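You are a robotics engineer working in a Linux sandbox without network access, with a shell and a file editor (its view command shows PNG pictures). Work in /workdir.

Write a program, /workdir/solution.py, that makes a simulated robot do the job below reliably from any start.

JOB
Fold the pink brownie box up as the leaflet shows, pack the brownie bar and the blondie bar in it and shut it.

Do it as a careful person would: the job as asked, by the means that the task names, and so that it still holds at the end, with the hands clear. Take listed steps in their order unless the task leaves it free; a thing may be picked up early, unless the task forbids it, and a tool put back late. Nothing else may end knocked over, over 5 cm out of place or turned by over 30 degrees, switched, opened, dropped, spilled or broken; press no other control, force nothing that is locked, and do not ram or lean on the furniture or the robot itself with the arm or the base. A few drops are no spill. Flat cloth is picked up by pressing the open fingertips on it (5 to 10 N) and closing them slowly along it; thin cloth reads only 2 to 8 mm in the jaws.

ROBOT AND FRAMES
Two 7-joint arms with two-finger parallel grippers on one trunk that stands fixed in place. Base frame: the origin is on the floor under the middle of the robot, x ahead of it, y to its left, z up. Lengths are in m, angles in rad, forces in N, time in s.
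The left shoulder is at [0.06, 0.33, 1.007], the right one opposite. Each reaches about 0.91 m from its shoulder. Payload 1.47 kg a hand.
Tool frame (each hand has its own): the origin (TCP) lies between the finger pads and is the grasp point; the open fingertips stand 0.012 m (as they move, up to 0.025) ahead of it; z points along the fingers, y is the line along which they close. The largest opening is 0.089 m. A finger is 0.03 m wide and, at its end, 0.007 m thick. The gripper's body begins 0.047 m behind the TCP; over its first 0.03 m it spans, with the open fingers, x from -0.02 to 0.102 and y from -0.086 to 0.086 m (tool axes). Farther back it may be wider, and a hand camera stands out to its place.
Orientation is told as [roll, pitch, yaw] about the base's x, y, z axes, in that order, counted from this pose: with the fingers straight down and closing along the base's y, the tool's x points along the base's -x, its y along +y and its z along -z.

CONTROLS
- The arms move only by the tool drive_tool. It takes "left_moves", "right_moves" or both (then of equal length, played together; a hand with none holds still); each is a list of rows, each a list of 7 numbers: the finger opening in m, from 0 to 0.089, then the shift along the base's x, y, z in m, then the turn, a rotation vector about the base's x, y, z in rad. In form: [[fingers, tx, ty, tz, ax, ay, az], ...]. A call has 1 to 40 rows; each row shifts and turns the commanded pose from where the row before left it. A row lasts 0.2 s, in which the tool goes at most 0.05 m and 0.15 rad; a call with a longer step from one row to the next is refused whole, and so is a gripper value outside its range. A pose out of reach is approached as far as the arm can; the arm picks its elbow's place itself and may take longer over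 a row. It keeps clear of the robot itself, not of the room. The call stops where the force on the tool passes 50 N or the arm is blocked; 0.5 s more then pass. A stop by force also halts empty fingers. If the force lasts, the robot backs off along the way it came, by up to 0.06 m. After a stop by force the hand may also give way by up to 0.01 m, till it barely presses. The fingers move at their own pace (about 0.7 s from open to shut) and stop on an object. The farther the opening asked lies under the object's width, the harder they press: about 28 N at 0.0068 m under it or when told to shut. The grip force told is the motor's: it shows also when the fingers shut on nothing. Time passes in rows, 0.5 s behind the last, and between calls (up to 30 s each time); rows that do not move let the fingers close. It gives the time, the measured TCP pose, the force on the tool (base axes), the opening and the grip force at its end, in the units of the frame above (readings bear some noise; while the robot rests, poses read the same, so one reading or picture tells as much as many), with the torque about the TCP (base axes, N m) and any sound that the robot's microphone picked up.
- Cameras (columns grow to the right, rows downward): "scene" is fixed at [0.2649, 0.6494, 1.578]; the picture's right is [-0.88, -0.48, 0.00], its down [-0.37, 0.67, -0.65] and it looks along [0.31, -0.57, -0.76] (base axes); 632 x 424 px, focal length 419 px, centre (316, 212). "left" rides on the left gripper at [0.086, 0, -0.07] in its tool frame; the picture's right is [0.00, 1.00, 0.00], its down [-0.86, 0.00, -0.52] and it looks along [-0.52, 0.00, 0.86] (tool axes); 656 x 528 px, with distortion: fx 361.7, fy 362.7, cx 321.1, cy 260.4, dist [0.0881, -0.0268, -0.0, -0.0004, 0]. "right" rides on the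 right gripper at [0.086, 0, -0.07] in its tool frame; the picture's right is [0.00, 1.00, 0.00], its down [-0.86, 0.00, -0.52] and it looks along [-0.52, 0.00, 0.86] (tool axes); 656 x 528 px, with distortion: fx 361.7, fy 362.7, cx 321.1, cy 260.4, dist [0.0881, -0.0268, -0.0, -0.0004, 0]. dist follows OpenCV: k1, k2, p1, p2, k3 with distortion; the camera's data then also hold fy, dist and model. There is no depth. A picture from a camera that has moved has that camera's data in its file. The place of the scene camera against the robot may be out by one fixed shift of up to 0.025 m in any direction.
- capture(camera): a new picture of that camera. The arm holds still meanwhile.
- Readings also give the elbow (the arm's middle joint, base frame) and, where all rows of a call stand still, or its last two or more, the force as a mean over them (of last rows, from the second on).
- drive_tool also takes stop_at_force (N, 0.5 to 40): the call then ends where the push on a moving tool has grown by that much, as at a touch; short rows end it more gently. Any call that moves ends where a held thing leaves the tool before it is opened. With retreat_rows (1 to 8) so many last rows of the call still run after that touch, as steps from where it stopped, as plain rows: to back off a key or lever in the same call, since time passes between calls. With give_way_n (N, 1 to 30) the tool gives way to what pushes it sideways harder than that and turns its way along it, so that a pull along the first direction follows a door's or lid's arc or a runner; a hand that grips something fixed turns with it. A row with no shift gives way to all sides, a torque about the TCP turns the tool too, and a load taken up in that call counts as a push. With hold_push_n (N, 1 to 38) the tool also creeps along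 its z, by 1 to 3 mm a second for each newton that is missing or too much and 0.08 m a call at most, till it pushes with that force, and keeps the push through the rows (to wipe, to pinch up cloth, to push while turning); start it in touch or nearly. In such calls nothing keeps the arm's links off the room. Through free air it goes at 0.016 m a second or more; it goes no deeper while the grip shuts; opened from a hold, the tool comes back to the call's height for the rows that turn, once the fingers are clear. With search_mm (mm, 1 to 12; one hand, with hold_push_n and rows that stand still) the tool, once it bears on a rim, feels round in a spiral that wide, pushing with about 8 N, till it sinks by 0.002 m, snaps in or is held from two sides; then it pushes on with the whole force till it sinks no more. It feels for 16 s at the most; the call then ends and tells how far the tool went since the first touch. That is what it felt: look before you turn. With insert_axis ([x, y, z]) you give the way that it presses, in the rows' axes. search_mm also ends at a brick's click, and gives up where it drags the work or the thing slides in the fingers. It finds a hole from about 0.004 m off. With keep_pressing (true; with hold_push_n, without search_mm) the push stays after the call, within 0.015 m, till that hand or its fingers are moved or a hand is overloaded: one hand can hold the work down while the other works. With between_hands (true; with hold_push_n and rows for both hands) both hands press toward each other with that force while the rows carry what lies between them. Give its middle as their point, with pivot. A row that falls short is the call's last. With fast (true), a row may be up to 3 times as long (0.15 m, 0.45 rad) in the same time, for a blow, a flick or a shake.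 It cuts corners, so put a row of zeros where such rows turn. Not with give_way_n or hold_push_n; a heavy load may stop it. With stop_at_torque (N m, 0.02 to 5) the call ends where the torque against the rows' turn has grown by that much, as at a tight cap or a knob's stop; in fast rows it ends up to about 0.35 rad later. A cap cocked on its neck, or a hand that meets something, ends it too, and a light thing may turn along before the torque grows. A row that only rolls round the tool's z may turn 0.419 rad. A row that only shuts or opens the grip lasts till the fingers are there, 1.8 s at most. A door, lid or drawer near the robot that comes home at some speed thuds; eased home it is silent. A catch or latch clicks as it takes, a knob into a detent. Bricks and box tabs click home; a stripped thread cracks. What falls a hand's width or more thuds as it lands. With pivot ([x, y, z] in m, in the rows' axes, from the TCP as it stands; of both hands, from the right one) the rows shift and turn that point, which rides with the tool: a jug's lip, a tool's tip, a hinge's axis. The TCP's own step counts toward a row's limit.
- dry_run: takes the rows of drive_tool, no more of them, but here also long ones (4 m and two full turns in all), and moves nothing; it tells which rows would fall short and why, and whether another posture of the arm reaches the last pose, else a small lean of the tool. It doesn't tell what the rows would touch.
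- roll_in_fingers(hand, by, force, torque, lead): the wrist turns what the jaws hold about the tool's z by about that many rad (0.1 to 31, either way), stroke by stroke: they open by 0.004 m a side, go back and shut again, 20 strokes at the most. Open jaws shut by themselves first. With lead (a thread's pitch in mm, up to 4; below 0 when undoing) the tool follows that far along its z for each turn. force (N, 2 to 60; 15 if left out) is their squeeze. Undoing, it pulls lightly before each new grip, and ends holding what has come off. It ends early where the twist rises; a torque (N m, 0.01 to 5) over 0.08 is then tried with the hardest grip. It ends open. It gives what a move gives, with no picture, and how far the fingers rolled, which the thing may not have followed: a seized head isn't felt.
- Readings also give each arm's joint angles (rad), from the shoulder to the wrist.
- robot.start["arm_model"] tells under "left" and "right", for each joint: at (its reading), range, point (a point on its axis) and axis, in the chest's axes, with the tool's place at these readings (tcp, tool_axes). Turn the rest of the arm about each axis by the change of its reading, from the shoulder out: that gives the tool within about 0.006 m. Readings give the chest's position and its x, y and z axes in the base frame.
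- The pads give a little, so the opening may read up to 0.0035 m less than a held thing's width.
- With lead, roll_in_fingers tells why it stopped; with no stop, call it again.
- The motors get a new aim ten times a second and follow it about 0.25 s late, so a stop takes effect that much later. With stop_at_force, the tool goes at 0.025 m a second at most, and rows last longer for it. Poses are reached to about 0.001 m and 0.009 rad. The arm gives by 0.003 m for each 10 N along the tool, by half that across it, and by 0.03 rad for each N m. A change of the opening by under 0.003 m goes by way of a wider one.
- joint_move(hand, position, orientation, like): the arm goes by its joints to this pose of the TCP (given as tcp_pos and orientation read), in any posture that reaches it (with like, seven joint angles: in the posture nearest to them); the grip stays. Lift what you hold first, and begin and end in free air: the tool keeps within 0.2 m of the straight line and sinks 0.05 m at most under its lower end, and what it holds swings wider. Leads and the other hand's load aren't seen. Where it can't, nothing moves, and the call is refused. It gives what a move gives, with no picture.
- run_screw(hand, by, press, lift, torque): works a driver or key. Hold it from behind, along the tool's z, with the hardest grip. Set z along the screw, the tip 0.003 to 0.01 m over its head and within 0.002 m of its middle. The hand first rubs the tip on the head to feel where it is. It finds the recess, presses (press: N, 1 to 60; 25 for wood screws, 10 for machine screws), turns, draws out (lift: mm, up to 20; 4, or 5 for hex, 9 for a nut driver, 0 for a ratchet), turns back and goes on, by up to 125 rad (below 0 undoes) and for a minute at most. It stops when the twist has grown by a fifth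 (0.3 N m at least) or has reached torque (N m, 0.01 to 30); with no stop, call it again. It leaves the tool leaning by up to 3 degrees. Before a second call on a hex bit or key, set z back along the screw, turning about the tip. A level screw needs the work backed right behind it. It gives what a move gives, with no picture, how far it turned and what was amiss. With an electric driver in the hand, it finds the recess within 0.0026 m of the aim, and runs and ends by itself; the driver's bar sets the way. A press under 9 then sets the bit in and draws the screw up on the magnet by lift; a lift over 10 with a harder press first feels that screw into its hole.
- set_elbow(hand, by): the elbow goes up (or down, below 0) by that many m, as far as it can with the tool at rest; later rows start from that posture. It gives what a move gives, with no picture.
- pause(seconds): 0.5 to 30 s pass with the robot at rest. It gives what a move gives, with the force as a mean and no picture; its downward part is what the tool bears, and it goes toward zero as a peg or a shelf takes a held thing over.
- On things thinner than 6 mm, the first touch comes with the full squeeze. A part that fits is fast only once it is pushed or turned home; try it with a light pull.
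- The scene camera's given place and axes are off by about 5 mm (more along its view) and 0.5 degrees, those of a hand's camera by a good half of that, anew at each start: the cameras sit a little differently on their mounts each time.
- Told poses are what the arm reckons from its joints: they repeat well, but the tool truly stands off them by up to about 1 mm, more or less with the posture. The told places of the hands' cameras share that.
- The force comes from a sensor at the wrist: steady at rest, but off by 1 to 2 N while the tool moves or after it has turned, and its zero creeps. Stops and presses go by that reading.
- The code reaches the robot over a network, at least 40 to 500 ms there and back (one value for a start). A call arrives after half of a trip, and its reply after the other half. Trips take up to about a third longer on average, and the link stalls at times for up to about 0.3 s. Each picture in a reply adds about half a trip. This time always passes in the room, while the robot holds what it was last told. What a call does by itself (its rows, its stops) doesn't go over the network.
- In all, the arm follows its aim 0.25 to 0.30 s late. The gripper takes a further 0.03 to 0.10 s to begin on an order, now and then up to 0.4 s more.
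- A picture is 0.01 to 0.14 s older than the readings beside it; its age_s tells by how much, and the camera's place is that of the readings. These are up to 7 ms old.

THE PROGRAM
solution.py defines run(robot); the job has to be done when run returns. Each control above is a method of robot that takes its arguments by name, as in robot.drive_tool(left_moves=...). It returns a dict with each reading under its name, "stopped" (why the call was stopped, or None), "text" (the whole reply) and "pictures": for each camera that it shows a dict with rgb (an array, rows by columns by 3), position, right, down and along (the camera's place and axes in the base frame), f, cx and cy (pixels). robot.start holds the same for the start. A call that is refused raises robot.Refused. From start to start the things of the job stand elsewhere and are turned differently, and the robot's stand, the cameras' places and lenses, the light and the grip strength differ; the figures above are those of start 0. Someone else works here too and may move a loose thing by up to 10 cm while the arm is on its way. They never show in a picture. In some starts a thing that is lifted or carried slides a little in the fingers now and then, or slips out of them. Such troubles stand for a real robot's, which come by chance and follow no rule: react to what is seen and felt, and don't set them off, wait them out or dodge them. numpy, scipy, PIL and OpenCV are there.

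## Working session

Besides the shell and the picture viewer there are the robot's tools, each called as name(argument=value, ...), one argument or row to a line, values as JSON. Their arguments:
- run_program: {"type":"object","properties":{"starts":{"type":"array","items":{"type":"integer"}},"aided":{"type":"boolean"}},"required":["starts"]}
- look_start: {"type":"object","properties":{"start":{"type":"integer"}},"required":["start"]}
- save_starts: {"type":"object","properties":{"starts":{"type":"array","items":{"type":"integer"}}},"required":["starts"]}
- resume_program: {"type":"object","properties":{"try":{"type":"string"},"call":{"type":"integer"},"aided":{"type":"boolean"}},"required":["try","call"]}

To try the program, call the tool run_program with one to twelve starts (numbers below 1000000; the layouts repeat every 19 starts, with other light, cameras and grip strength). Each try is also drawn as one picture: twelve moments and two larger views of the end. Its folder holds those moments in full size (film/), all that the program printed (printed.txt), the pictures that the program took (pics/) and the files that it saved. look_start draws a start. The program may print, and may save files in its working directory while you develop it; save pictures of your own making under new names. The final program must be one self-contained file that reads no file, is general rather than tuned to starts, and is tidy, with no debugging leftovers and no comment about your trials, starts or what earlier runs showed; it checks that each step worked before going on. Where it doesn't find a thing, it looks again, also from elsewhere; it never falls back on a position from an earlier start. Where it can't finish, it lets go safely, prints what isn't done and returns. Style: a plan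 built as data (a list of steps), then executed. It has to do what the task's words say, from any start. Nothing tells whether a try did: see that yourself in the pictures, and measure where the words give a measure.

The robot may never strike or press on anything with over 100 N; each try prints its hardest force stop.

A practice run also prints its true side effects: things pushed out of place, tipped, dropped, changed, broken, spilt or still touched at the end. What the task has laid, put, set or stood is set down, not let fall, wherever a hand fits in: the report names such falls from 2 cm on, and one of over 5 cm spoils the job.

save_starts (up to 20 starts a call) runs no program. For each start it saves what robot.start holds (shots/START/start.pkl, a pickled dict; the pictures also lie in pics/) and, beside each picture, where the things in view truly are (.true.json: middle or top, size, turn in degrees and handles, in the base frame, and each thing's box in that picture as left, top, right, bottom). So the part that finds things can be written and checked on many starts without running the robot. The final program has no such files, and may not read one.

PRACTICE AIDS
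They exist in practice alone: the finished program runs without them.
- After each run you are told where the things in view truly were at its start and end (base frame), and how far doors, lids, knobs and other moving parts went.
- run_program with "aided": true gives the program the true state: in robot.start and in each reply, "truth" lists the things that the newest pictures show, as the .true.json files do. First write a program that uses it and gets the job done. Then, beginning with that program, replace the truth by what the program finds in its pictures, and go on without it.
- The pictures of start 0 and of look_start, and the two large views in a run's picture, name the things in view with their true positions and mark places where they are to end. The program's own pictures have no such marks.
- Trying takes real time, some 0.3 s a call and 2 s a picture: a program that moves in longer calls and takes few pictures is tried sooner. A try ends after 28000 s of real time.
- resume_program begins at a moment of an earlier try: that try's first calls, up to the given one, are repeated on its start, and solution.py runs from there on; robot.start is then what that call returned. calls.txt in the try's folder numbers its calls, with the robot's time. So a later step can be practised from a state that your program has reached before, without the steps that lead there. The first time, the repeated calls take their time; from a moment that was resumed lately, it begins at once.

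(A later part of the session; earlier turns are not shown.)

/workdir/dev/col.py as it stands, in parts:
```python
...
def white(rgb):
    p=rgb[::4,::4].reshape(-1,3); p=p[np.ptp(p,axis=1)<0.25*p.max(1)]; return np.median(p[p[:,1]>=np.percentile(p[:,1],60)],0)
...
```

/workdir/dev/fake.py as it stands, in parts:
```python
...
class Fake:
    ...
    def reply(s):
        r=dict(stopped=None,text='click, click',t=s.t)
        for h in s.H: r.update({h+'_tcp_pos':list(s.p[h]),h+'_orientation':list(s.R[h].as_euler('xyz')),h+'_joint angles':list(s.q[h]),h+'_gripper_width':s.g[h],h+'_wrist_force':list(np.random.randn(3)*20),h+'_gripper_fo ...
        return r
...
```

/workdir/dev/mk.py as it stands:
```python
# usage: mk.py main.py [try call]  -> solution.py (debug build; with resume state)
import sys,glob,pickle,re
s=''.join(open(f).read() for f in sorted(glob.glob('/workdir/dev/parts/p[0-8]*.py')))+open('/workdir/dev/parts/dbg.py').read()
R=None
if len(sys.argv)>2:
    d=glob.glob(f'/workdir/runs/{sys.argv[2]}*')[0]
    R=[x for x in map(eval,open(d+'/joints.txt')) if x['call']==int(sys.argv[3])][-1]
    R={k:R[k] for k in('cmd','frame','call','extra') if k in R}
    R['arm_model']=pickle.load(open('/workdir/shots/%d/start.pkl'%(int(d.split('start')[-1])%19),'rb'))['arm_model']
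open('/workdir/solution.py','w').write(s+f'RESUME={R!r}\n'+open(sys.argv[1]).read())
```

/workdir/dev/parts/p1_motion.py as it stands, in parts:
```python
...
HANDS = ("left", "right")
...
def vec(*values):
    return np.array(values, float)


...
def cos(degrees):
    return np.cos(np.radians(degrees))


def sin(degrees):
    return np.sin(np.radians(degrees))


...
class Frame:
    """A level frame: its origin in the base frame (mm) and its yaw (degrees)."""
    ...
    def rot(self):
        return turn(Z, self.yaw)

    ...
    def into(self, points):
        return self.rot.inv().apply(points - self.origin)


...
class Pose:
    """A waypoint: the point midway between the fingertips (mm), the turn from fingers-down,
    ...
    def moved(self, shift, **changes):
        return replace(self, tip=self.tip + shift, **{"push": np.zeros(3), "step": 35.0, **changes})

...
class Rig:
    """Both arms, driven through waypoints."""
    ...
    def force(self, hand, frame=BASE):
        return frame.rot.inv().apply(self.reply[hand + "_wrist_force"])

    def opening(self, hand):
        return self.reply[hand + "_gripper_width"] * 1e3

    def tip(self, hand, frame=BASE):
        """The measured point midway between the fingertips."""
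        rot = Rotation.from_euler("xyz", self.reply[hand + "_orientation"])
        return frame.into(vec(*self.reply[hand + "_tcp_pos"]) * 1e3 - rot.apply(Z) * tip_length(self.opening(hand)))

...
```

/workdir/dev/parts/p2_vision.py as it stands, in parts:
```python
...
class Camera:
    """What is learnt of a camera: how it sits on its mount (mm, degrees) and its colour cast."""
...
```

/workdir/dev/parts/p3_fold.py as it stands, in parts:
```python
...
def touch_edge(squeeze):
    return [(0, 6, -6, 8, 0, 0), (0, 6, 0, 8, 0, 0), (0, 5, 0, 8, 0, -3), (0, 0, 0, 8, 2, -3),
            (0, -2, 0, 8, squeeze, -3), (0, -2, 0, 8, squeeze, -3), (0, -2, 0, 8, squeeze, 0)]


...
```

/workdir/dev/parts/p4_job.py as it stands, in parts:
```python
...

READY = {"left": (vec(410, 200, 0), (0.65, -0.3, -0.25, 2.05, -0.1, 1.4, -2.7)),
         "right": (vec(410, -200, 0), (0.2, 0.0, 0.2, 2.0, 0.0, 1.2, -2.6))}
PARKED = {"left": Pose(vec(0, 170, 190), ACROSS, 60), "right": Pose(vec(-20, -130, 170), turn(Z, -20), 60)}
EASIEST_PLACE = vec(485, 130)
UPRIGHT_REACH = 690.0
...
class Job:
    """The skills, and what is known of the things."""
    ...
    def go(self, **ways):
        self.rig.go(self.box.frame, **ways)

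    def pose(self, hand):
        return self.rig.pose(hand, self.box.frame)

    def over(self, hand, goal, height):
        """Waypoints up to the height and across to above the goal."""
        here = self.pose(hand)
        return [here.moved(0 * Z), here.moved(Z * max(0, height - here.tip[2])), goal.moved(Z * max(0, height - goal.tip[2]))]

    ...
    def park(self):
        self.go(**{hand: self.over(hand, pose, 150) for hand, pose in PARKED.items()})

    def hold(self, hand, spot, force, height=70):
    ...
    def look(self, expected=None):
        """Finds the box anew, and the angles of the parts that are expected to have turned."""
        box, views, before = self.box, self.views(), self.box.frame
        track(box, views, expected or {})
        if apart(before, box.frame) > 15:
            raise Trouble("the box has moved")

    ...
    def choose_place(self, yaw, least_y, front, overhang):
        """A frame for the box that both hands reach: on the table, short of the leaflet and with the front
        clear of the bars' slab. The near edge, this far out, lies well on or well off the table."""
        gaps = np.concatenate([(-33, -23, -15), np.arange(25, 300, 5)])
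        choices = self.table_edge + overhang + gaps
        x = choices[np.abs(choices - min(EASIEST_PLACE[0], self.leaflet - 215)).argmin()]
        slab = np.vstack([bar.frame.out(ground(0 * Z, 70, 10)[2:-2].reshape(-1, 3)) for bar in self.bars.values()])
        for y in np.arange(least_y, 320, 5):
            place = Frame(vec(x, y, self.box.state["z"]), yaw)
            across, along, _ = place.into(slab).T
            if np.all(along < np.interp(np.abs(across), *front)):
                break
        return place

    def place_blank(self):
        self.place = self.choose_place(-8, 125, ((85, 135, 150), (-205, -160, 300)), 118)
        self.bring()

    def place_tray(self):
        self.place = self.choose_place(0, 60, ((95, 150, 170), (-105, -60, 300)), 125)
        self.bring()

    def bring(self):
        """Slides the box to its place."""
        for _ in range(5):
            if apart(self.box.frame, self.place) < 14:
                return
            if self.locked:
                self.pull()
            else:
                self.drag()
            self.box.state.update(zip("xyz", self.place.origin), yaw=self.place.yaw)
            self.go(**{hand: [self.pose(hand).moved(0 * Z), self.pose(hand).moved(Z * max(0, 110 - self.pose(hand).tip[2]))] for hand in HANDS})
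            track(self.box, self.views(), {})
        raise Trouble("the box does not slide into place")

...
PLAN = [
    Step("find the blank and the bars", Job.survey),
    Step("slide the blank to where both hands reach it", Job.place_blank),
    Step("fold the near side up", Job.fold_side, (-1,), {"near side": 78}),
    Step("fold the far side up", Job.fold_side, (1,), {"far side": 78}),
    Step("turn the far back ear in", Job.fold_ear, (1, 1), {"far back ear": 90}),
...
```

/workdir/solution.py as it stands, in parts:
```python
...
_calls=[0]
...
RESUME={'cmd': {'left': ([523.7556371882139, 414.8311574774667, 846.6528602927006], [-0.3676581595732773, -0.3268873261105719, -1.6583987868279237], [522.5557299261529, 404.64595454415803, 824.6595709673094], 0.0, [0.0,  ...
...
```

```bash
cd /workdir/dev; sed -i 's/self.choose_place(0, 60,/self.choose_place(-5, 75,/; s/(-105, -60, 300)), 125)/(-105, -60, 300)), 90)/' parts/p4_job.py; python3 - <<'E'
s=open('parts/p4_job.py').read()
s=s.replace("""        choices = self.table_edge + overhang + gaps
""","""        choices = self.table_edge + overhang + gaps[overhang + gaps >= 85]
""").replace("np.arange(25, 300, 5)","np.arange(22, 300, 5)")
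open('parts/p4_job.py','w').write(s)
E
for q in 0.2 -0.3 -0.9; do echo q1=$q; X="READY['right']=(READY['right'][0],($q,-.3,.4-($q)*.9,2,0,1.3,-2.6))" python3 reach.py '[5,7,9,10]' q | grep -v "^   l"; done; for q in -0.3 1.3; do X="READY['left']=(READY['left'][0],($q,-.3,.4-($q)*.9,2,0,1.3,-2.6))" python3 reach.py '[5,7,9,15]' q | grep "^   l"; done
```

```text
q1=0.2
5 372 [[500.0, 200.0], [487.0, 100.0]] 
   r [-0.13 -0.32 -0.06  1.16 -0.5   0.16 -2.96] [ 0.86  1.05  0.72  2.46  0.53  1.43 -0.61] 1111
7 370 [[445.0, 125.0], [442.0, 75.0]] 8front:rj7=0 17t_lid:rj7=0
   r [-1.01 -0.71  0.07  1.49 -0.41  0.04 -3.05] [ 0.92  0.87  1.78  2.7   0.96  1.35 -0.35] 1158
9 372 [[465.0, 250.0], [462.0, 150.0]] 
   r [-0.94 -0.33  0.1   0.95 -0.69  0.15 -2.71] [ 0.94  1.16  1.62  2.49  0.28  1.48 -0.38] 1081
10 373 [[535.0, 125.0], [562.0, 75.0]] 17t_lid:lstr=42 17t_lid:lerr=134
   r [-0.04 -0.29 -0.23  0.73 -0.44  0.22 -2.99] [ 0.82  1.22  0.53  2.33  0.54  1.42 -0.8 ] 1060
q1=-0.3
5 372 [[500.0, 200.0], [487.0, 100.0]] 
   r [-1.08 -0.38  0.24  1.15 -0.69  0.18 -2.85] [ 0.7   1.12  1.67  2.45  0.19  1.45 -0.47] 1096
7 370 [[445.0, 125.0], [442.0, 75.0]] 9front:rj7=0 17t_lid:rj7=0
   r [-2.21 -0.68  0.19  1.49 -0.53  0.03 -3.05] [ 0.78  0.94  2.92  2.67  0.89  1.37 -0.37] 1145
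9 372 [[465.0, 250.0], [462.0, 150.0]] 
   r [-0.89 -0.38  0.29  0.94 -0.91  0.21 -2.84] [ 0.79  1.22  1.64  2.49  0.2   1.53 -0.24] 1068
10 373 [[535.0, 125.0], [562.0, 75.0]] 17t_lid:lstr=42 17t_lid:lerr=134
   r [-0.71 -0.33  0.19  0.72 -0.66  0.19 -2.86] [ 0.62  1.27  1.2   2.32  0.29  1.43 -0.63] 1050
q1=-0.9
5 372 [[500.0, 200.0], [487.0, 100.0]] 
   r [-1.06 -0.45  0.41  1.14 -0.81  0.2  -2.94] [ 0.58  1.18  1.67  2.43  0.31  1.48 -0.4 ] 1083
7 370 [[445.0, 125.0], [442.0, 75.0]] 9front:rj7=0 17t_lid:rj7=0
   r [-2.21 -0.68  0.19  1.49 -0.58  0.06 -3.05] [ 0.78  0.94  2.92  2.67  0.89  1.39 -0.37] 1145
9 372 [[465.0, 250.0], [462.0, 150.0]] 8front:rj7=3 14_back:rj7=0 15pack:rj7=1 17t_lid:rj7=1
   r [-1.98 -1.2   0.72  0.89 -0.31  0.19 -3.05] [-0.49  0.26  2.7   2.49  1.26  1.46 -0.8 ] 1071
10 373 [[535.0, 125.0], [562.0, 75.0]] 17t_lid:lstr=42 17t_lid:lerr=134
   r [-0.89 -0.4   0.36  0.71 -0.73  0.24 -2.95] [ 0.53  1.31  1.35  2.3   0.26  1.46 -0.56] 1043
   l [-2.57 -1.08  0.46  1.28 -0.57  0.61 -2.92] [-0.01  0.78  2.7   2.74  1.3   1.66  2.34] 1129
   l [-2.47 -0.97  0.52  1.43 -0.77  0.51 -2.84] [-0.27  0.76  3.02  2.91  1.14  1.66  2.42] 1179
   l [-2.68 -1.32  0.42  1.54  0.09  0.83 -2.93] [-0.27  0.3   2.2   2.85  1.36  1.61  1.58] 1091
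   l [-2.52 -1.03  0.45  1.36 -0.7   0.47 -2.93] [-0.27  0.67  2.95  2.85  1.21  1.67  2.38] 1167
   l [-0.64 -0.51 -0.74  1.29 -0.52  0.37 -2.45] [1.17 0.68 1.09 2.82 0.54 1.61 2.3 ] 1204
   l [-0.14 -0.6  -0.76  1.46 -0.44  0.38 -2.43] [1.19 0.56 0.71 2.96 0.59 1.54 2.35] 1228
   l [-0.65 -0.61 -0.73  1.55 -0.39  0.38 -2.45] [1.16 0.53 1.06 2.97 0.56 1.52 2.06] 1236
   l [-0.29 -0.53 -0.79  1.38 -0.48  0.37 -2.47] [1.16 0.6  0.78 2.91 0.56 1.57 2.33] 1219
```

```bash
cd /workdir/dev; python3 - <<'E'
s=open('parts/p4_job.py').read()
a=s.index("        gaps = np.concatenate"); b=s.index("        slab = np.vstack")
s=s[:a]+"""        x = max(self.table_edge + 85, min(EASIEST_X, self.leaflet - 195))
        if abs(x - overhang - self.table_edge) < 8:
            x = self.table_edge + overhang - 10
"""+s[b:]
s=s.replace("EASIEST_PLACE = vec(485, 130)","EASIEST_X = 490.0")
s=s.replace("self.choose_place(-5, 75,","self.choose_place(-2, 110,").replace("300)), 90)","300)), 102)").replace("self.choose_place(-8, 125,","self.choose_place(-8, 150,")
s=s.replace("(0.65, -0.3, -0.25, 2.05, -0.1, 1.4, -2.7)","(1.3, -0.3, -0.8, 2.0, 0.0, 1.3, -2.6)").replace("(0.2, 0.0, 0.2, 2.0, 0.0, 1.2, -2.6)","(0.1, -0.3, 0.3, 2.0, 0.0, 1.3, -2.6)")
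open('parts/p4_job.py','w').write(s)
s=open('parts/p3_fold.py').read()
s=s.replace("[(0, 6, -6, 8, 0, 0), (0, 6, 0, 8, 0, 0), (0, 5, 0, 8, 0, -3),","[(0, 6, -6, 8, 0, 0), (0, 6, -1, 8, 0, 0), (0, 3, 0, 8, 0, -3),")
open('parts/p3_fold.py','w').write(s)
E
(python3 reach.py 'range(10)' >a.txt &  python3 reach.py 'range(10,19)' > b.txt; wait); cat a.txt b.txt;  python3 reach.py '[7,9,10]' q
```

```text
0 369 [[490.0, 150.0], [490.0, 110.0]] 
1 369 [[478.0, 150.0], [490.0, 110.0]] 
2 370 [[490.0, 150.0], [490.0, 110.0]] 
3 372 [[490.0, 150.0], [490.0, 110.0]] 
4 371 [[490.0, 195.0], [490.0, 110.0]] 
5 370 [[490.0, 200.0], [490.0, 110.0]] 
6 372 [[490.0, 150.0], [490.0, 110.0]] 
7 368 [[463.0, 150.0], [463.0, 110.0]] 
8 368 [[478.0, 150.0], [490.0, 110.0]] 
9 371 [[484.0, 250.0], [484.0, 150.0]] 
10 372 [[535.0, 150.0], [535.0, 110.0]] 11_wing:rstr=66 12_wing:rstr=68
11 372 [[490.0, 150.0], [490.0, 110.0]] 
12 371 [[469.0, 150.0], [469.0, 110.0]] 
13 372 [[535.0, 150.0], [535.0, 110.0]] 11_wing:rstr=67 12_wing:rstr=69
14 371 [[505.0, 185.0], [505.0, 110.0]] 
15 371 [[483.0, 185.0], [483.0, 110.0]] 
16 370 [[490.0, 150.0], [490.0, 110.0]] 17t_lid:lj1=0 17t_lid:lerr=4
17 370 [[515.0, 150.0], [515.0, 110.0]] 
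18 370 [[490.0, 175.0], [490.0, 110.0]] 
7 368 [[463.0, 150.0], [463.0, 110.0]] 
   l [-0.16 -0.56 -0.76  1.46 -0.47  0.38 -2.43] [1.19 0.57 0.6  2.93 0.59 1.54 2.33] 1227
   r [-1.06 -0.36  0.14  1.23 -0.72  0.07 -2.88] [ 0.87  1.02  1.72  2.7   0.54  1.4  -0.36] 1119
9 371 [[484.0, 250.0], [484.0, 150.0]] 
   l [-0.66 -0.58 -0.73  1.44 -0.4   0.37 -2.45] [1.17 0.59 1.04 2.91 0.55 1.55 2.16] 1223
   r [-0.77 -0.33  0.19  0.78 -0.73  0.19 -2.74] [ 0.85  1.24  1.46  2.49  0.19  1.47 -0.43] 1057
10 372 [[535.0, 150.0], [535.0, 110.0]] 11_wing:rstr=66 12_wing:rstr=68
   l [ 0.29 -0.4  -1.25  0.95 -0.52  0.38 -2.48] [ 1.32  0.95 -0.4   2.69  0.93  1.8   2.28] 1146
   r [-0.17 -0.29 -0.11  0.66 -0.51  0.21 -2.89] [ 0.83  1.25  0.67  2.32  0.41  1.42 -0.74] 1051
```

```bash
cd /workdir/dev; python3 - <<'E'
s=open('parts/p4_job.py').read()
s=s.replace("self.choose_place(-2, 110,","self.choose_place(-2, 100,")
s=s.replace("""        self.go(**{hand: self.over(hand, pose, 150) for hand, pose in PARKED.items()})
""","""        self.rise(110)
        for hand in ("right", "left"):
            self.go(**{hand: self.over(hand, PARKED[hand], PARKED[hand].tip[2] * (hand == "left"))})

    def rise(self, height):
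        self.go(**{hand: self.over(hand, self.pose(hand), height)[:2] for hand in HANDS})
""")
s=s.replace("""            self.go(**{hand: [self.pose(hand).moved(0 * Z), self.pose(hand).moved(Z * max(0, 110 - self.pose(hand).tip[2]))] for hand in HANDS})
""","""            self.rise(110)
""")
s+='''

def carry_out(job, step):
    step.skill(job, *step.arguments)
    if step.leaves:
        job.look(step.leaves)
'''
open('parts/p4_job.py','w').write(s)
E
python3 reach.py '[16]' q; python3 reach.py '[7]' pc | tail -1
cat > parts/dbg.py <<'E'


np.set_printoptions(precision=1,suppress=True,linewidth=200)
import sys,pickle
SH={'left side':'LS','right side':'RS','left front ear':'LFE','right front ear':'RFE','left back ear':'LBE','right back ear':'RBE','front wall':'FW','wall top':'WT','inner wall':'IW','back wall':'BW','lid':'LID','left lid wing':'LW','right lid wing':'RW','lid flap':'FL'}
def LOG(*a): print(*a,file=open('log.txt','a'))
def truth(rig): return {t['name']:t for t in rig.reply.get('truth',[])}
def true_frame(rig):
    T=truth(rig); b=T.get('pink brownie box')
    if b is None: return None
    M={'left side':(-76.2,0.4),'right side':(76.2,0.4),'front wall':(0,-81.5),'back wall':(0,81.5)}
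    P=[(M[k],T['pink brownie box '+k]['pivot'][:2]) for k in M if 'pink brownie box '+k in T]+[((0,0),b['centre'][:2])]
    a=np.array([complex(*p[0]) for p in P]); c=np.array([complex(*p[1]) for p in P])*1e3
    y=np.degrees(np.angle(np.sum((c-c.mean())*np.conj(a-a.mean())))) if len(P)>2 else b['yaw']
    y=np.clip(y,b['yaw']-.5,b['yaw']+.5); o=c.mean()-a.mean()*np.exp(1j*np.radians(y))
    return Frame(vec(o.real,o.imag,783.8),float(y))
_seen={}; _job=[]; _calls=[0]; _pics={}
def jobstate(j):
    fl=lambda d:{k:float(v) for k,v in d.items()}
    return dict(box=fl(j.box.state),bars={n:fl(b.state) for n,b in j.bars.items()},cams={n:(c.mount.tolist(),None if c.white is None else c.white.tolist()) for n,c in j.cameras.items()},
      place=j.place and (j.place.origin.tolist(),float(j.place.yaw)),rest={k:(v.item() if hasattr(v,'item') else v) for k,v in vars(j).items() if k not in('rig','box','bars','cameras','place')})
def logstate(rig,hands,tag):
    frame=_job[0].box.frame
    T=truth(rig); o=f"{rig.reply['t']:.0f} #{_calls[0]} {tag} "+' '.join(f"{h[0]}{rig.tip(h,frame)}g{rig.opening(h):.0f} F{rig.force(h,frame).round()}" for h in hands)
    for h in HANDS:
        if h not in hands and rig.arms[h].pose.push.any(): o+=f" {h[0]}F{rig.force(h,frame).round()}"
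        if rig.reply[h+'_elbow'][2]<1.02: o+=f" ELBOW{h[0]}{rig.reply[h+'_elbow'][2]}"
    f=true_frame(rig)
    if f and T['pink brownie box']['tilt']>1: o+=f" tilt{T['pink brownie box']['tilt']}"
    if f and 'pink brownie box back wall' not in T and 'pink brownie box lid' in T:
        t=T['pink brownie box lid']; c=f.into(vec(*t['centre'])*1e3); a=np.radians(t['now'])
        T['pink brownie box back wall']={'now':float(np.degrees(np.arctan2(c[2]-1.4,c[1]-81.5)-np.arctan2(76.5*np.sin(a),48+76.5*np.cos(a))))}
    for k,v in SH.items():
        t=T.get('pink brownie box '+k)
        if t and abs(t['now']-_seen.get(v,0))>1.5: _seen[v]=t['now']; o+=f" {v}={t['now']:.0f}"
    LOG(re.sub(r'\.(?=[ \]])|(?<=[ \[]) +| +(?=\])','',o),*[l[:150] for l in rig.reply['text'].split('\n') if not l.startswith(('t:','left_','right_','left joints','right joints','chest','truth'))])
    open('joints.txt','a').write(repr({**{k:v for k,v in rig.reply.items() if k not in('text','pictures','arm_model')},'tag':tag,'call':_calls[0],'job':jobstate(_job[0]),'cmd':{h:(a.tcp.tolist(),a.rot.as_rotvec().tolist(),a.pose.tip.tolist(),float(a.pose.gap),a.pose.push.tolist()) for h,a in rig.arms.items()}})+'\n')
_go=Rig.go
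def _logged(self,frame,**ways):
    f=sys._getframe(1)
    if f.f_code.co_name=='go': f=f.f_back
    try: _go(self,frame,**ways)
    finally: logstate(self,[h for h in HANDS if h in ways],f.f_code.co_name)
Rig.go=_logged
_views=Job.views
def _saved(self,*names):
    _pics.clear(); v=_views(self,*names); f=true_frame(self.rig)
    open('looks.txt','a').write(repr(dict(call=_calls[0],tag=sys._getframe(1).f_code.co_name,pics=dict(_pics),q={h:a.joints.tolist() for h,a in self.rig.arms.items()},job=jobstate(self),expected=sys._getframe(1).f_locals.get('expected'),
       true=f and [*f.origin.tolist(),f.yaw],angles=dict(_seen),bars={k:t for k,t in truth(self.rig).items() if k.endswith(' bar')}))+'\n'); return v
Job.views=_saved
def poserr():
    j=_job[0]; f=true_frame(j.rig); g=j.box.frame
    return f"at{g.origin}{g.yaw:.1f}"+(f" ERR{f.into(g.origin)}{g.yaw-f.yaw:.1f}" if f else '')
_track=track
def track(box,views,expected,*a,**k):
    r=_track(box,views,expected,*a,**k); LOG('  SEE',poserr(),{k:round(box.state[k]) for k in expected},r); return r
_find_bar=find_bar
def find_bar(bar,*a):
    r=_find_bar(bar,*a); t=truth(_job[0].rig).get(bar.name+' bar')
    LOG('  BAR',bar.name,r,bar.frame.origin,round(bar.frame.yaw),t and f"ERR{bar.frame.origin-vec(*t['centre'])*1e3}{(bar.frame.yaw-t['yaw']+90)%180-90:.0f} tilt{t['tilt']}"); return r
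class Counted:
    def __init__(s,r): s._r=r; s.start=dict(r.start); s.Refused=r.Refused
    def __getattr__(s,k):
        def f(**kw):
            _calls[0]+=1
            if k=='capture': _pics[kw['camera']]=_calls[0]
            return getattr(s._r,k)(**kw)
        return f
def make(robot):
    robot=Counted(robot)
    if RESUME: robot.start.setdefault('arm_model',RESUME['arm_model']); _calls[0]=RESUME['call']
    job=Job(robot); _job.append(job)
    if RESUME:
        for h,a in job.rig.arms.items():
            c=RESUME['cmd'][h]; a.tcp=vec(*c[0]); a.rot=Rotation.from_rotvec(c[1]); a.pose=Pose(vec(*c[2]),a.rot,c[3],vec(*c[4]))
        s=RESUME['job']; job.box.state=s['box']; vars(job).update(s['rest']); job.place=s['place'] and Frame(vec(*s['place'][0]),s['place'][1])
        for n in job.bars: job.bars[n].state=s['bars'][n]
        job.cameras={n:Camera(vec(*m),np.float32(w)) for n,(m,w) in s['cams'].items()}
    return job
def play(job,steps):
    for step in steps:
        LOG('STEP',PLAN.index(step),step.title); carry_out(job,step)
        if step is PLAN[0]: LOG('  SURVEY',poserr(),'edge',round(job.table_edge),'leaflet',round(min(job.leaflet,9999)),*[c.mount for c in job.cameras.values()])
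E
sed -i "s/R={k:R\[k\] for k in('cmd','frame','call','extra') if k in R}/R={k:R[k] for k in('cmd','job','call')}/" mk.py
cat > main.py <<'E'
def run(robot):
    play(make(robot),PLAN[:2])
E
cd ..; python3 dev/mk.py dev/main.py
```

```text
16 373 [[490.0, 150.0], [490.0, 100.0]] 17t_lid:lj1=0 17t_lid:lerr=15
   l [ 0.84 -0.82 -2.34  1.14 -0.86  0.54 -2.67] [ 3.05  1.07 -0.6   2.78  1.29  1.81  2.37] 1132
   r [-0.9  -0.27  0.18  1.15 -0.71  0.11 -2.83] [ 0.79  1.07  1.48  2.44  0.46  1.43 -0.51] 1107
{'1blank': 31, '2_side': 19, '3_side': 12, '6d_ear': 21, '7d_ear': 20, '8front': 21, '9front': 19, '11_wing': 23, '12_wing': 18, '13_flap': 32, '17t_lid': 5}
```

run_program(
  starts=[6,9,11,14],
  aided=true,
)

```text
start 6: the program ran to its end; ended at 62 s after 48 calls; force stops 0; side effects: none; picture: runs/042_start6/film.png
truly, at the start (base frame, m): pink brownie box middle [0.65, 0.122, 0.785], turned 11.0 degrees; brownie bar middle [0.602, -0.159, 0.8], turned -93.0 degrees; pink brownie box inside top [0.649, 0.124, 0.787], turned 11.0 degrees; blondie bar middle [0.692, -0.163, 0.8], turned -93.0 degrees; pink brownie box left back ear middle [0.531, 0.206, 0.785], turned to 0.0 degrees (shut 90.0, open 0.0); pink brownie box left side middle [0.551, 0.103, 0.785], turned to -0.0 degrees (shut 90.0, open 0.0); pink brownie box left lid wing middle [0.52, 0.31, 0.785], turned to 0.0 degrees (shut 90.0, open 0.0); pink brownie box back wall middle [0.629, 0.226, 0.785], turned to -0.0 degrees (shut 90.0, open 0.0); pink brownie box lid middle [0.61, 0.325, 0.785], turned to 0.0 degrees (shut 90.0, open 0.0); pink brownie box left front ear middle [0.572, -0.003, 0.785], turned to -0.0 degrees (shut 90.0, open 0.0); pink brownie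 box lid flap middle [0.591, 0.419, 0.785], turned to 0.0 degrees (shut 90.0, open 0.0); pink brownie box front wall middle [0.67, 0.018, 0.785], turned to -0.0 degrees (shut 90.0, open 0.0); pink brownie box right back ear middle [0.728, 0.245, 0.785], turned to 0.0 degrees (shut 90.0, open 0.0); pink brownie box wall top middle [0.675, -0.009, 0.785], turned to -0.0 degrees (shut 90.0, open 0.0); pink brownie box right lid wing middle [0.698, 0.345, 0.785], turned to 0.0 degrees (shut 90.0, open 0.0); pink brownie box right side middle [0.748, 0.141, 0.785], turned to -0.0 degrees (shut 90.0, open 0.0)
truly, at the end (base frame, m): pink brownie box middle [0.494, 0.149, 0.785], turned -6.0 degrees; brownie bar middle [0.602, -0.159, 0.8], turned -93.0 degrees; pink brownie box inside top [0.494, 0.151, 0.787], turned -6.0 degrees; blondie bar middle [0.692, -0.163, 0.8], turned -93.0 degrees; pink brownie box front wall middle [0.483, 0.044, 0.785], turned to 0.0 degrees (shut 90.0, open 0.0); pink brownie box wall top middle [0.48, 0.017, 0.785], turned to 0.9 degrees (shut 90.0, open 0.0); pink brownie box back wall middle [0.506, 0.254, 0.785], turned to -0.0 degrees (shut 90.0, open 0.0); pink brownie box inner wall middle [0.477, -0.01, 0.786], turned to -0.0 degrees (shut 90.0, open 0.0); pink brownie box lid middle [0.517, 0.354, 0.785], turned to 0.0 degrees (shut 90.0, open 0.0); pink brownie box left front ear middle [0.382, 0.054, 0.785], turned to 0.1 degrees (shut 90.0, open 0.0); pink brownie box right lid wing middle [0.607, 0.347, 0.785], turned to 0.4 degrees (shut 90.0, open 0.0); pink brownie box left lid wing middle [0.428, 0.367, 0.785], turned to 0.9 degrees (shut 90.0, open 0.0); pink brownie box right front ear middle [0.582, 0.031, 0.785],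 turned to 0.0 degrees (shut 90.0, open 0.0); pink brownie box right back ear middle [0.606, 0.243, 0.785], turned to 0.0 degrees (shut 90.0, open 0.0); pink brownie box left back ear middle [0.406, 0.265, 0.785], turned to 0.0 degrees (shut 90.0, open 0.0); pink brownie box left side middle [0.394, 0.16, 0.785], turned to 0.1 degrees (shut 90.0, open 0.0)
truly, parts that move: pink brownie box left back ear turns from 90 (shut) to 0 (open) degrees: 0 at the start, 0 to 0 on the way, 0 at the end; pink brownie box left side turns from 90 (shut) to 0 (open) degrees: -0 at the start, -0 to 0.1 on the way, 0.1 at the end; pink brownie box left lid wing turns from 90 (shut) to 0 (open) degrees: 0 at the start, 0 to 0.9 on the way, 0.9 at the end; pink brownie box back wall turns from 90 (shut) to 0 (open) degrees: -0 at the start, -0.1 to -0 on the way, -0 at the end; pink brownie box lid turns from 90 (shut) to 0 (open) degrees: 0 at the start, 0 to 0.1 on the way, 0 at the end; pink brownie box left front ear turns from 90 (shut) to 0 (open) degrees: -0 at the start, -0 to 0.1 on the way, 0.1 at the end; pink brownie box lid flap turns from 90 (shut) to 0 (open) degrees: 0 at the start, 0 to 0.9 on the way, 0.9 at the end; pink brownie box front wall turns from 90 (shut) to 0 (open) degrees: -0 at the start, -0.1 to -0 on the way, 0 at the end

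start 9: the program crashed; ended at 37 s after 24 calls; force stops 1, the hardest at 50 N; side effects: bake box front is still touched; bake box lid is still touched; picture: runs/042_start9/film.png
truly, at the start (base frame, m): pink brownie box middle [0.369, 0.223, 0.785], turned 11.0 degrees; brownie bar middle [0.354, -0.059, 0.8], turned -77.0 degrees; pink brownie box inside top [0.369, 0.225, 0.787], turned 11.0 degrees; blondie bar middle [0.442, -0.039, 0.8], turned -77.0 degrees; pink brownie box right back ear middle [0.449, 0.345, 0.785], turned to 0.0 degrees (shut 90.0, open 0.0); pink brownie box back wall middle [0.35, 0.327, 0.785], turned to -0.0 degrees (shut 90.0, open 0.0); pink brownie box right lid wing middle [0.42, 0.446, 0.785], turned to 0.0 degrees (shut 90.0, open 0.0); pink brownie box lid middle [0.331, 0.426, 0.785], turned to 0.0 degrees (shut 90.0, open 0.0); pink brownie box right side middle [0.468, 0.242, 0.785], turned to -0.0 degrees (shut 90.0, open 0.0); serving slab middle [0.398, -0.049, 0.787], turned -77.0 degrees; pink brownie box left back ear middle [0.251, 0.308, 0.785], turned to 0.0 degrees (shut 90.0, open 0.0); pink brownie box left lid wing middle [0.242, 0.412, 0.785], turned to 0.0 degrees (shut 90.0, open 0.0); pink brownie box lid flap middle [0.314, 0.52, 0.785], turned to 0.0 degrees (shut 90.0, open 0.0); pink brownie box left side middle [0.27, 0.205, 0.785], turned to -0.0 degrees (shut 90.0, open 0.0); pink brownie box inner wall middle [0.399, 0.066, 0.785], turned to 0.0 degrees (shut 90.0, open 0.0); pink brownie box wall top middle [0.394, 0.092, 0.785], turned to -0.0 degrees (shut 90.0, open 0.0)
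truly, at the end (base frame, m): pink brownie box middle [0.41, 0.234, 0.785], turned 6.0 degrees; brownie bar middle [0.354, -0.059, 0.8], turned -77.0 degrees; pink brownie box inside top [0.409, 0.235, 0.787], turned 6.0 degrees; blondie bar middle [0.442, -0.039, 0.8], turned -77.0 degrees; pink brownie box front wall middle [0.42, 0.128, 0.785], turned to -0.0 degrees (shut 90.0, open 0.0); pink brownie box wall top middle [0.423, 0.101, 0.785], turned to 0.7 degrees (shut 90.0, open 0.0); pink brownie box lid middle [0.389, 0.439, 0.785], turned to 0.0 degrees (shut 90.0, open 0.0); pink brownie box inner wall middle [0.426, 0.074, 0.785], turned to -0.0 degrees (shut 90.0, open 0.0); pink brownie box back wall middle [0.399, 0.339, 0.785], turned to -0.0 degrees (shut 90.0, open 0.0); pink brownie box left front ear middle [0.32, 0.117, 0.785], turned to 0.1 degrees (shut 90.0, open 0.0); pink brownie box right lid wing middle [0.479, 0.451, 0.785], turned to 0.6 degrees (shut 90.0, open 0.0); pink brownie box right back ear middle [0.499, 0.348, 0.785], turned to 0.0 degrees (shut 90.0, open 0.0); pink brownie box right front ear middle [0.52, 0.137, 0.785], turned to 0.1 degrees (shut 90.0, open 0.0); pink brownie box left lid wing middle [0.299, 0.433, 0.785], turned to 0.6 degrees (shut 90.0, open 0.0); pink brownie box left back ear middle [0.299, 0.328, 0.785], turned to 0.0 degrees (shut 90.0, open 0.0); pink brownie box left side middle [0.309, 0.224, 0.785], turned to 0.1 degrees (shut 90.0, open 0.0)
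truly, parts that move: pink brownie box right back ear turns from 90 (shut) to 0 (open) degrees: 0 at the start, 0 to 0 on the way, 0 at the end; pink brownie box back wall turns from 90 (shut) to 0 (open) degrees: -0 at the start, -0.1 to -0 on the way, -0 at the end; pink brownie box right lid wing turns from 90 (shut) to 0 (open) degrees: 0 at the start, 0 to 0.6 on the way, 0.6 at the end; pink brownie box lid turns from 90 (shut) to 0 (open) degrees: 0 at the start, 0 to 0.1 on the way, 0 at the end; pink brownie box right side turns from 90 (shut) to 0 (open) degrees: -0 at the start, -0 to -0 on the way, 0 at the end; pink brownie box left back ear turns from 90 (shut) to 0 (open) degrees: 0 at the start, 0 to 0 on the way, 0 at the end; pink brownie box left lid wing turns from 90 (shut) to 0 (open) degrees: 0 at the start, 0 to 0.6 on the way, 0.6 at the end; pink brownie box lid flap turns from 90 (shut) to 0 (open) degrees: 0 at the start, 0 to 0 on the way, 0 at the end
Traceback (most recent call last):
  File "solution.py", line 1169, in run
    play(make(robot),PLAN[:2])
    ~~~~^^^^^^^^^^^^^^^^^^^^^^
  File "solution.py", line 1165, in play
    LOG('STEP',PLAN.index(step),step.title); carry_out(job,step)
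                                             ~~~~~~~~~^^^^^^^^^^
  File "solution.py", line 1081, in carry_out
    step.skill(job, *step.arguments)
    ~~~~~~~~~~^^^^^^^^^^^^^^^^^^^^^^
  File "solution.py", line 809, in place_blank
    self.bring()
    ~~~~~~~~~~^^
  File "solution.py", line 823, in bring
    self.drag()
    ~~~~~~~~~^^
  File "solution.py", line 838, in drag
    self.rig.go(BASE, **{hand: carried(self.pose(hand), self.box.frame, self.place) for hand in HANDS})
    ~~~~~~~~~~~^^^^^^^^^^^^^^^^^^^^^^^^^^^^^^^^^^^^^^^^^^^^^^^^^^^^^^^^^^^^^^^^^^^^^^^^^^^^^^^^^^^^^^^^
  File "solution.py", line 1125, in _logged
    try: _go(self,frame,**ways)
         ~~~^^^^^^^^^^^^^^^^^^^
  File "solution.py", line 208, in go
    raise Trouble(stop)
<run_path>.Trouble: stopped in row 7 (left hand): the force on the tool passed its limit at 50 N (the readings are from after the stop); the commanded pose is now the measured one

start 11: the program ran to its end; ended at 44 s after 38 calls; force stops 0; side effects: none; picture: runs/042_start11/film.png
truly, at the start (base frame, m): pink brownie box middle [0.599, 0.259, 0.785], turned -35.0 degrees; brownie bar middle [0.722, -0.091, 0.8], turned 114.0 degrees; pink brownie box inside top [0.6, 0.26, 0.787], turned -35.0 degrees; blondie bar middle [0.64, -0.128, 0.8], turned 114.0 degrees; pink brownie box left front ear middle [0.455, 0.229, 0.785], turned to -0.0 degrees (shut 90.0, open 0.0); pink brownie box left side middle [0.517, 0.317, 0.785], turned to -0.0 degrees (shut 90.0, open 0.0); pink brownie box front wall middle [0.539, 0.172, 0.785], turned to -0.0 degrees (shut 90.0, open 0.0); pink brownie box wall top middle [0.523, 0.15, 0.785], turned to -0.0 degrees (shut 90.0, open 0.0); pink brownie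 box inner wall middle [0.507, 0.128, 0.785], turned to 0.0 degrees (shut 90.0, open 0.0); pink brownie box left back ear middle [0.578, 0.403, 0.785], turned to 0.0 degrees (shut 90.0, open 0.0); pink brownie box right front ear middle [0.62, 0.113, 0.785], turned to -0.0 degrees (shut 90.0, open 0.0); pink brownie box back wall middle [0.66, 0.346, 0.785], turned to -0.0 degrees (shut 90.0, open 0.0); pink brownie box right side middle [0.682, 0.201, 0.785], turned to -0.0 degrees (shut 90.0, open 0.0); serving slab middle [0.681, -0.109, 0.787], turned 114.0 degrees; pink brownie box right back ear middle [0.742, 0.287, 0.785], turned to 0.0 degrees (shut 90.0, open 0.0); pink brownie box left lid wing middle [0.646, 0.482, 0.785], turned to 0.0 degrees (shut 90.0, open 0.0)
truly, at the end (base frame, m): pink brownie box middle [0.491, 0.152, 0.785], turned -9.0 degrees; brownie bar middle [0.722, -0.091, 0.8], turned 114.0 degrees; pink brownie box inside top [0.492, 0.153, 0.787], turned -9.0 degrees; blondie bar middle [0.64, -0.128, 0.8], turned 114.0 degrees; pink brownie box front wall middle [0.475, 0.047, 0.785], turned to -0.0 degrees (shut 90.0, open 0.0); pink brownie box wall top middle [0.47, 0.02, 0.785], turned to 1.3 degrees (shut 90.0, open 0.0); pink brownie box inner wall middle [0.466, -0.007, 0.786], turned to -0.0 degrees (shut 90.0, open 0.0); pink brownie box back wall middle [0.508, 0.256, 0.785], turned to 0.0 degrees (shut 90.0, open 0.0); pink brownie box lid middle [0.524, 0.355, 0.785], turned to 0.0 degrees (shut 90.0, open 0.0); pink brownie box left front ear middle [0.375, 0.061, 0.785], turned to 0.0 degrees (shut 90.0, open 0.0); pink brownie box right front ear middle [0.574, 0.03, 0.785], turned to 0.0 degrees (shut 90.0, open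 0.0); pink brownie box left lid wing middle [0.435, 0.373, 0.785], turned to 0.8 degrees (shut 90.0, open 0.0); pink brownie box left back ear middle [0.409, 0.271, 0.785], turned to 0.0 degrees (shut 90.0, open 0.0); pink brownie box right lid wing middle [0.614, 0.344, 0.786], turned to 1.4 degrees (shut 90.0, open 0.0); pink brownie box right back ear middle [0.607, 0.24, 0.785], turned to 0.0 degrees (shut 90.0, open 0.0); pink brownie box lid flap middle [0.539, 0.45, 0.785], turned to 0.3 degrees (shut 90.0, open 0.0)
truly, parts that move: pink brownie box left front ear turns from 90 (shut) to 0 (open) degrees: -0 at the start, -0 to -0 on the way, 0 at the end; pink brownie box left side turns from 90 (shut) to 0 (open) degrees: -0 at the start, -0 to 0.3 on the way, 0.3 at the end; pink brownie box front wall turns from 90 (shut) to 0 (open) degrees: -0 at the start, -0.1 to -0 on the way, -0 at the end; pink brownie box wall top turns from 90 (shut) to 0 (open) degrees: -0 at the start, -0 to 1.5 on the way, 1.3 at the end; pink brownie box inner wall turns from 90 (shut) to 0 (open) degrees: 0 at the start, 0 to 0 on the way, -0 at the end; pink brownie box left back ear turns from 90 (shut) to 0 (open) degrees: 0 at the start, 0 to 0 on the way, 0 at the end; pink brownie box right front ear turns from 90 (shut) to 0 (open) degrees: -0 at the start, -0 to -0 on the way, 0 at the end; pink brownie box back wall turns from 90 (shut) to 0 (open) degrees: -0 at the start, -0.1 to -0 on the way, 0 at the end

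start 14: the program crashed; ended at 70 s after 68 calls; force stops 0; side effects: none; picture: runs/042_start14/film.png
truly, at the start (base frame, m): pink brownie box middle [0.543, 0.181, 0.785], turned 39.0 degrees; brownie bar middle [0.497, -0.11, 0.8], turned -81.0 degrees; pink brownie box inside top [0.542, 0.182, 0.787], turned 39.0 degrees; blondie bar middle [0.586, -0.095, 0.8], turned -81.0 degrees; pink brownie box left back ear middle [0.399, 0.199, 0.785], turned to 0.0 degrees (shut 90.0, open 0.0); pink brownie box left lid wing middle [0.341, 0.286, 0.785], turned to 0.0 degrees (shut 90.0, open 0.0); serving slab middle [0.541, -0.102, 0.787], turned -81.0 degrees; pink brownie box left side middle [0.465, 0.117, 0.785], turned to 0.0 degrees (shut 90.0, open 0.0); pink brownie box back wall middle [0.477, 0.263, 0.785], turned to -0.0 degrees (shut 90.0, open 0.0); pink brownie box lid middle [0.413, 0.341, 0.785], turned to -0.0 degrees (shut 90.0, open 0.0); pink brownie box left front ear middle [0.533, 0.034, 0.785], turned to -0.0 degrees (shut 90.0, open 0.0); pink brownie box lid flap middle [0.353, 0.415, 0.785], turned to 0.0 degrees (shut 90.0, open 0.0); pink brownie box right lid wing middle [0.481, 0.4, 0.785], turned to 0.0 degrees (shut 90.0, open 0.0); pink brownie box right back ear middle [0.555, 0.326, 0.785], turned to 0.0 degrees (shut 90.0, open 0.0); pink brownie box right side middle [0.621, 0.245, 0.785], turned to -0.0 degrees (shut 90.0, open 0.0); pink brownie box front wall middle [0.61, 0.099, 0.785], turned to -0.0 degrees (shut 90.0, open 0.0)
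truly, at the end (base frame, m): pink brownie box middle [0.502, 0.187, 0.785], turned -3.0 degrees; brownie bar middle [0.497, -0.11, 0.8], turned -81.0 degrees; pink brownie box inside top [0.502, 0.188, 0.787], turned -3.0 degrees; blondie bar middle [0.586, -0.095, 0.8], turned -81.0 degrees; pink brownie box front wall middle [0.498, 0.081, 0.785], turned to 0.0 degrees (shut 90.0, open 0.0); pink brownie box wall top middle [0.496, 0.054, 0.785], turned to 0.5 degrees (shut 90.0, open 0.0); pink brownie box lid middle [0.512, 0.393, 0.785], turned to 0.0 degrees (shut 90.0, open 0.0); pink brownie box back wall middle [0.507, 0.292, 0.785], turned to -0.1 degrees (shut 90.0, open 0.0); pink brownie box inner wall middle [0.495, 0.027, 0.785], turned to -0.0 degrees (shut 90.0, open 0.0); pink brownie box left front ear middle [0.397, 0.084, 0.785], turned to 0.1 degrees (shut 90.0, open 0.0); pink brownie box right lid wing middle [0.602, 0.392, 0.785], turned to 0.6 degrees (shut 90.0, open 0.0); pink brownie box left lid wing middle [0.421, 0.4, 0.785], turned to 0.6 degrees (shut 90.0, open 0.0); pink brownie box right back ear middle [0.607, 0.287, 0.785], turned to 0.0 degrees (shut 90.0, open 0.0); pink brownie box left back ear middle [0.407, 0.296, 0.785], turned to 0.0 degrees (shut 90.0, open 0.0); pink brownie box right front ear middle [0.598, 0.075, 0.785], turned to 0.1 degrees (shut 90.0, open 0.0); pink brownie box left side middle [0.402, 0.191, 0.785], turned to 0.1 degrees (shut 90.0, open 0.0)
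truly, parts that move: pink brownie box left back ear turns from 90 (shut) to 0 (open) degrees: 0 at the start, 0 to 0 on the way, 0 at the end; pink brownie box left lid wing turns from 90 (shut) to 0 (open) degrees: 0 at the start, 0 to 0.6 on the way, 0.6 at the end; pink brownie box left side turns from 90 (shut) to 0 (open) degrees: 0 at the start, 0 to 0.1 on the way, 0.1 at the end; pink brownie box back wall turns from 90 (shut) to 0 (open) degrees: -0 at the start, -0.1 to -0 on the way, -0.1 at the end; pink brownie box lid turns from 90 (shut) to 0 (open) degrees: -0 at the start, -0 to 0.1 on the way, 0 at the end; pink brownie box left front ear turns from 90 (shut) to 0 (open) degrees: -0 at the start, -0 to 0.1 on the way, 0.1 at the end; pink brownie box lid flap turns from 90 (shut) to 0 (open) degrees: 0 at the start, 0 to 0.1 on the way, 0.1 at the end; pink brownie box right lid wing turns from 90 (shut) to 0 (open) degrees: 0 at the start, 0 to 0.6 on the way, 0.6 at the end
Traceback (most recent call last):
  File "solution.py", line 1169, in run
    play(make(robot),PLAN[:2])
    ~~~~^^^^^^^^^^^^^^^^^^^^^^
  File "solution.py", line 1165, in play
    LOG('STEP',PLAN.index(step),step.title); carry_out(job,step)
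                                             ~~~~~~~~~^^^^^^^^^^
  File "solution.py", line 1081, in carry_out
    step.skill(job, *step.arguments)
    ~~~~~~~~~~^^^^^^^^^^^^^^^^^^^^^^
  File "solution.py", line 809, in place_blank
    self.bring()
    ~~~~~~~~~~^^
  File "solution.py", line 827, in bring
    raise Trouble("the box does not slide into place")
<run_path>.Trouble: the box does not slide into place
```

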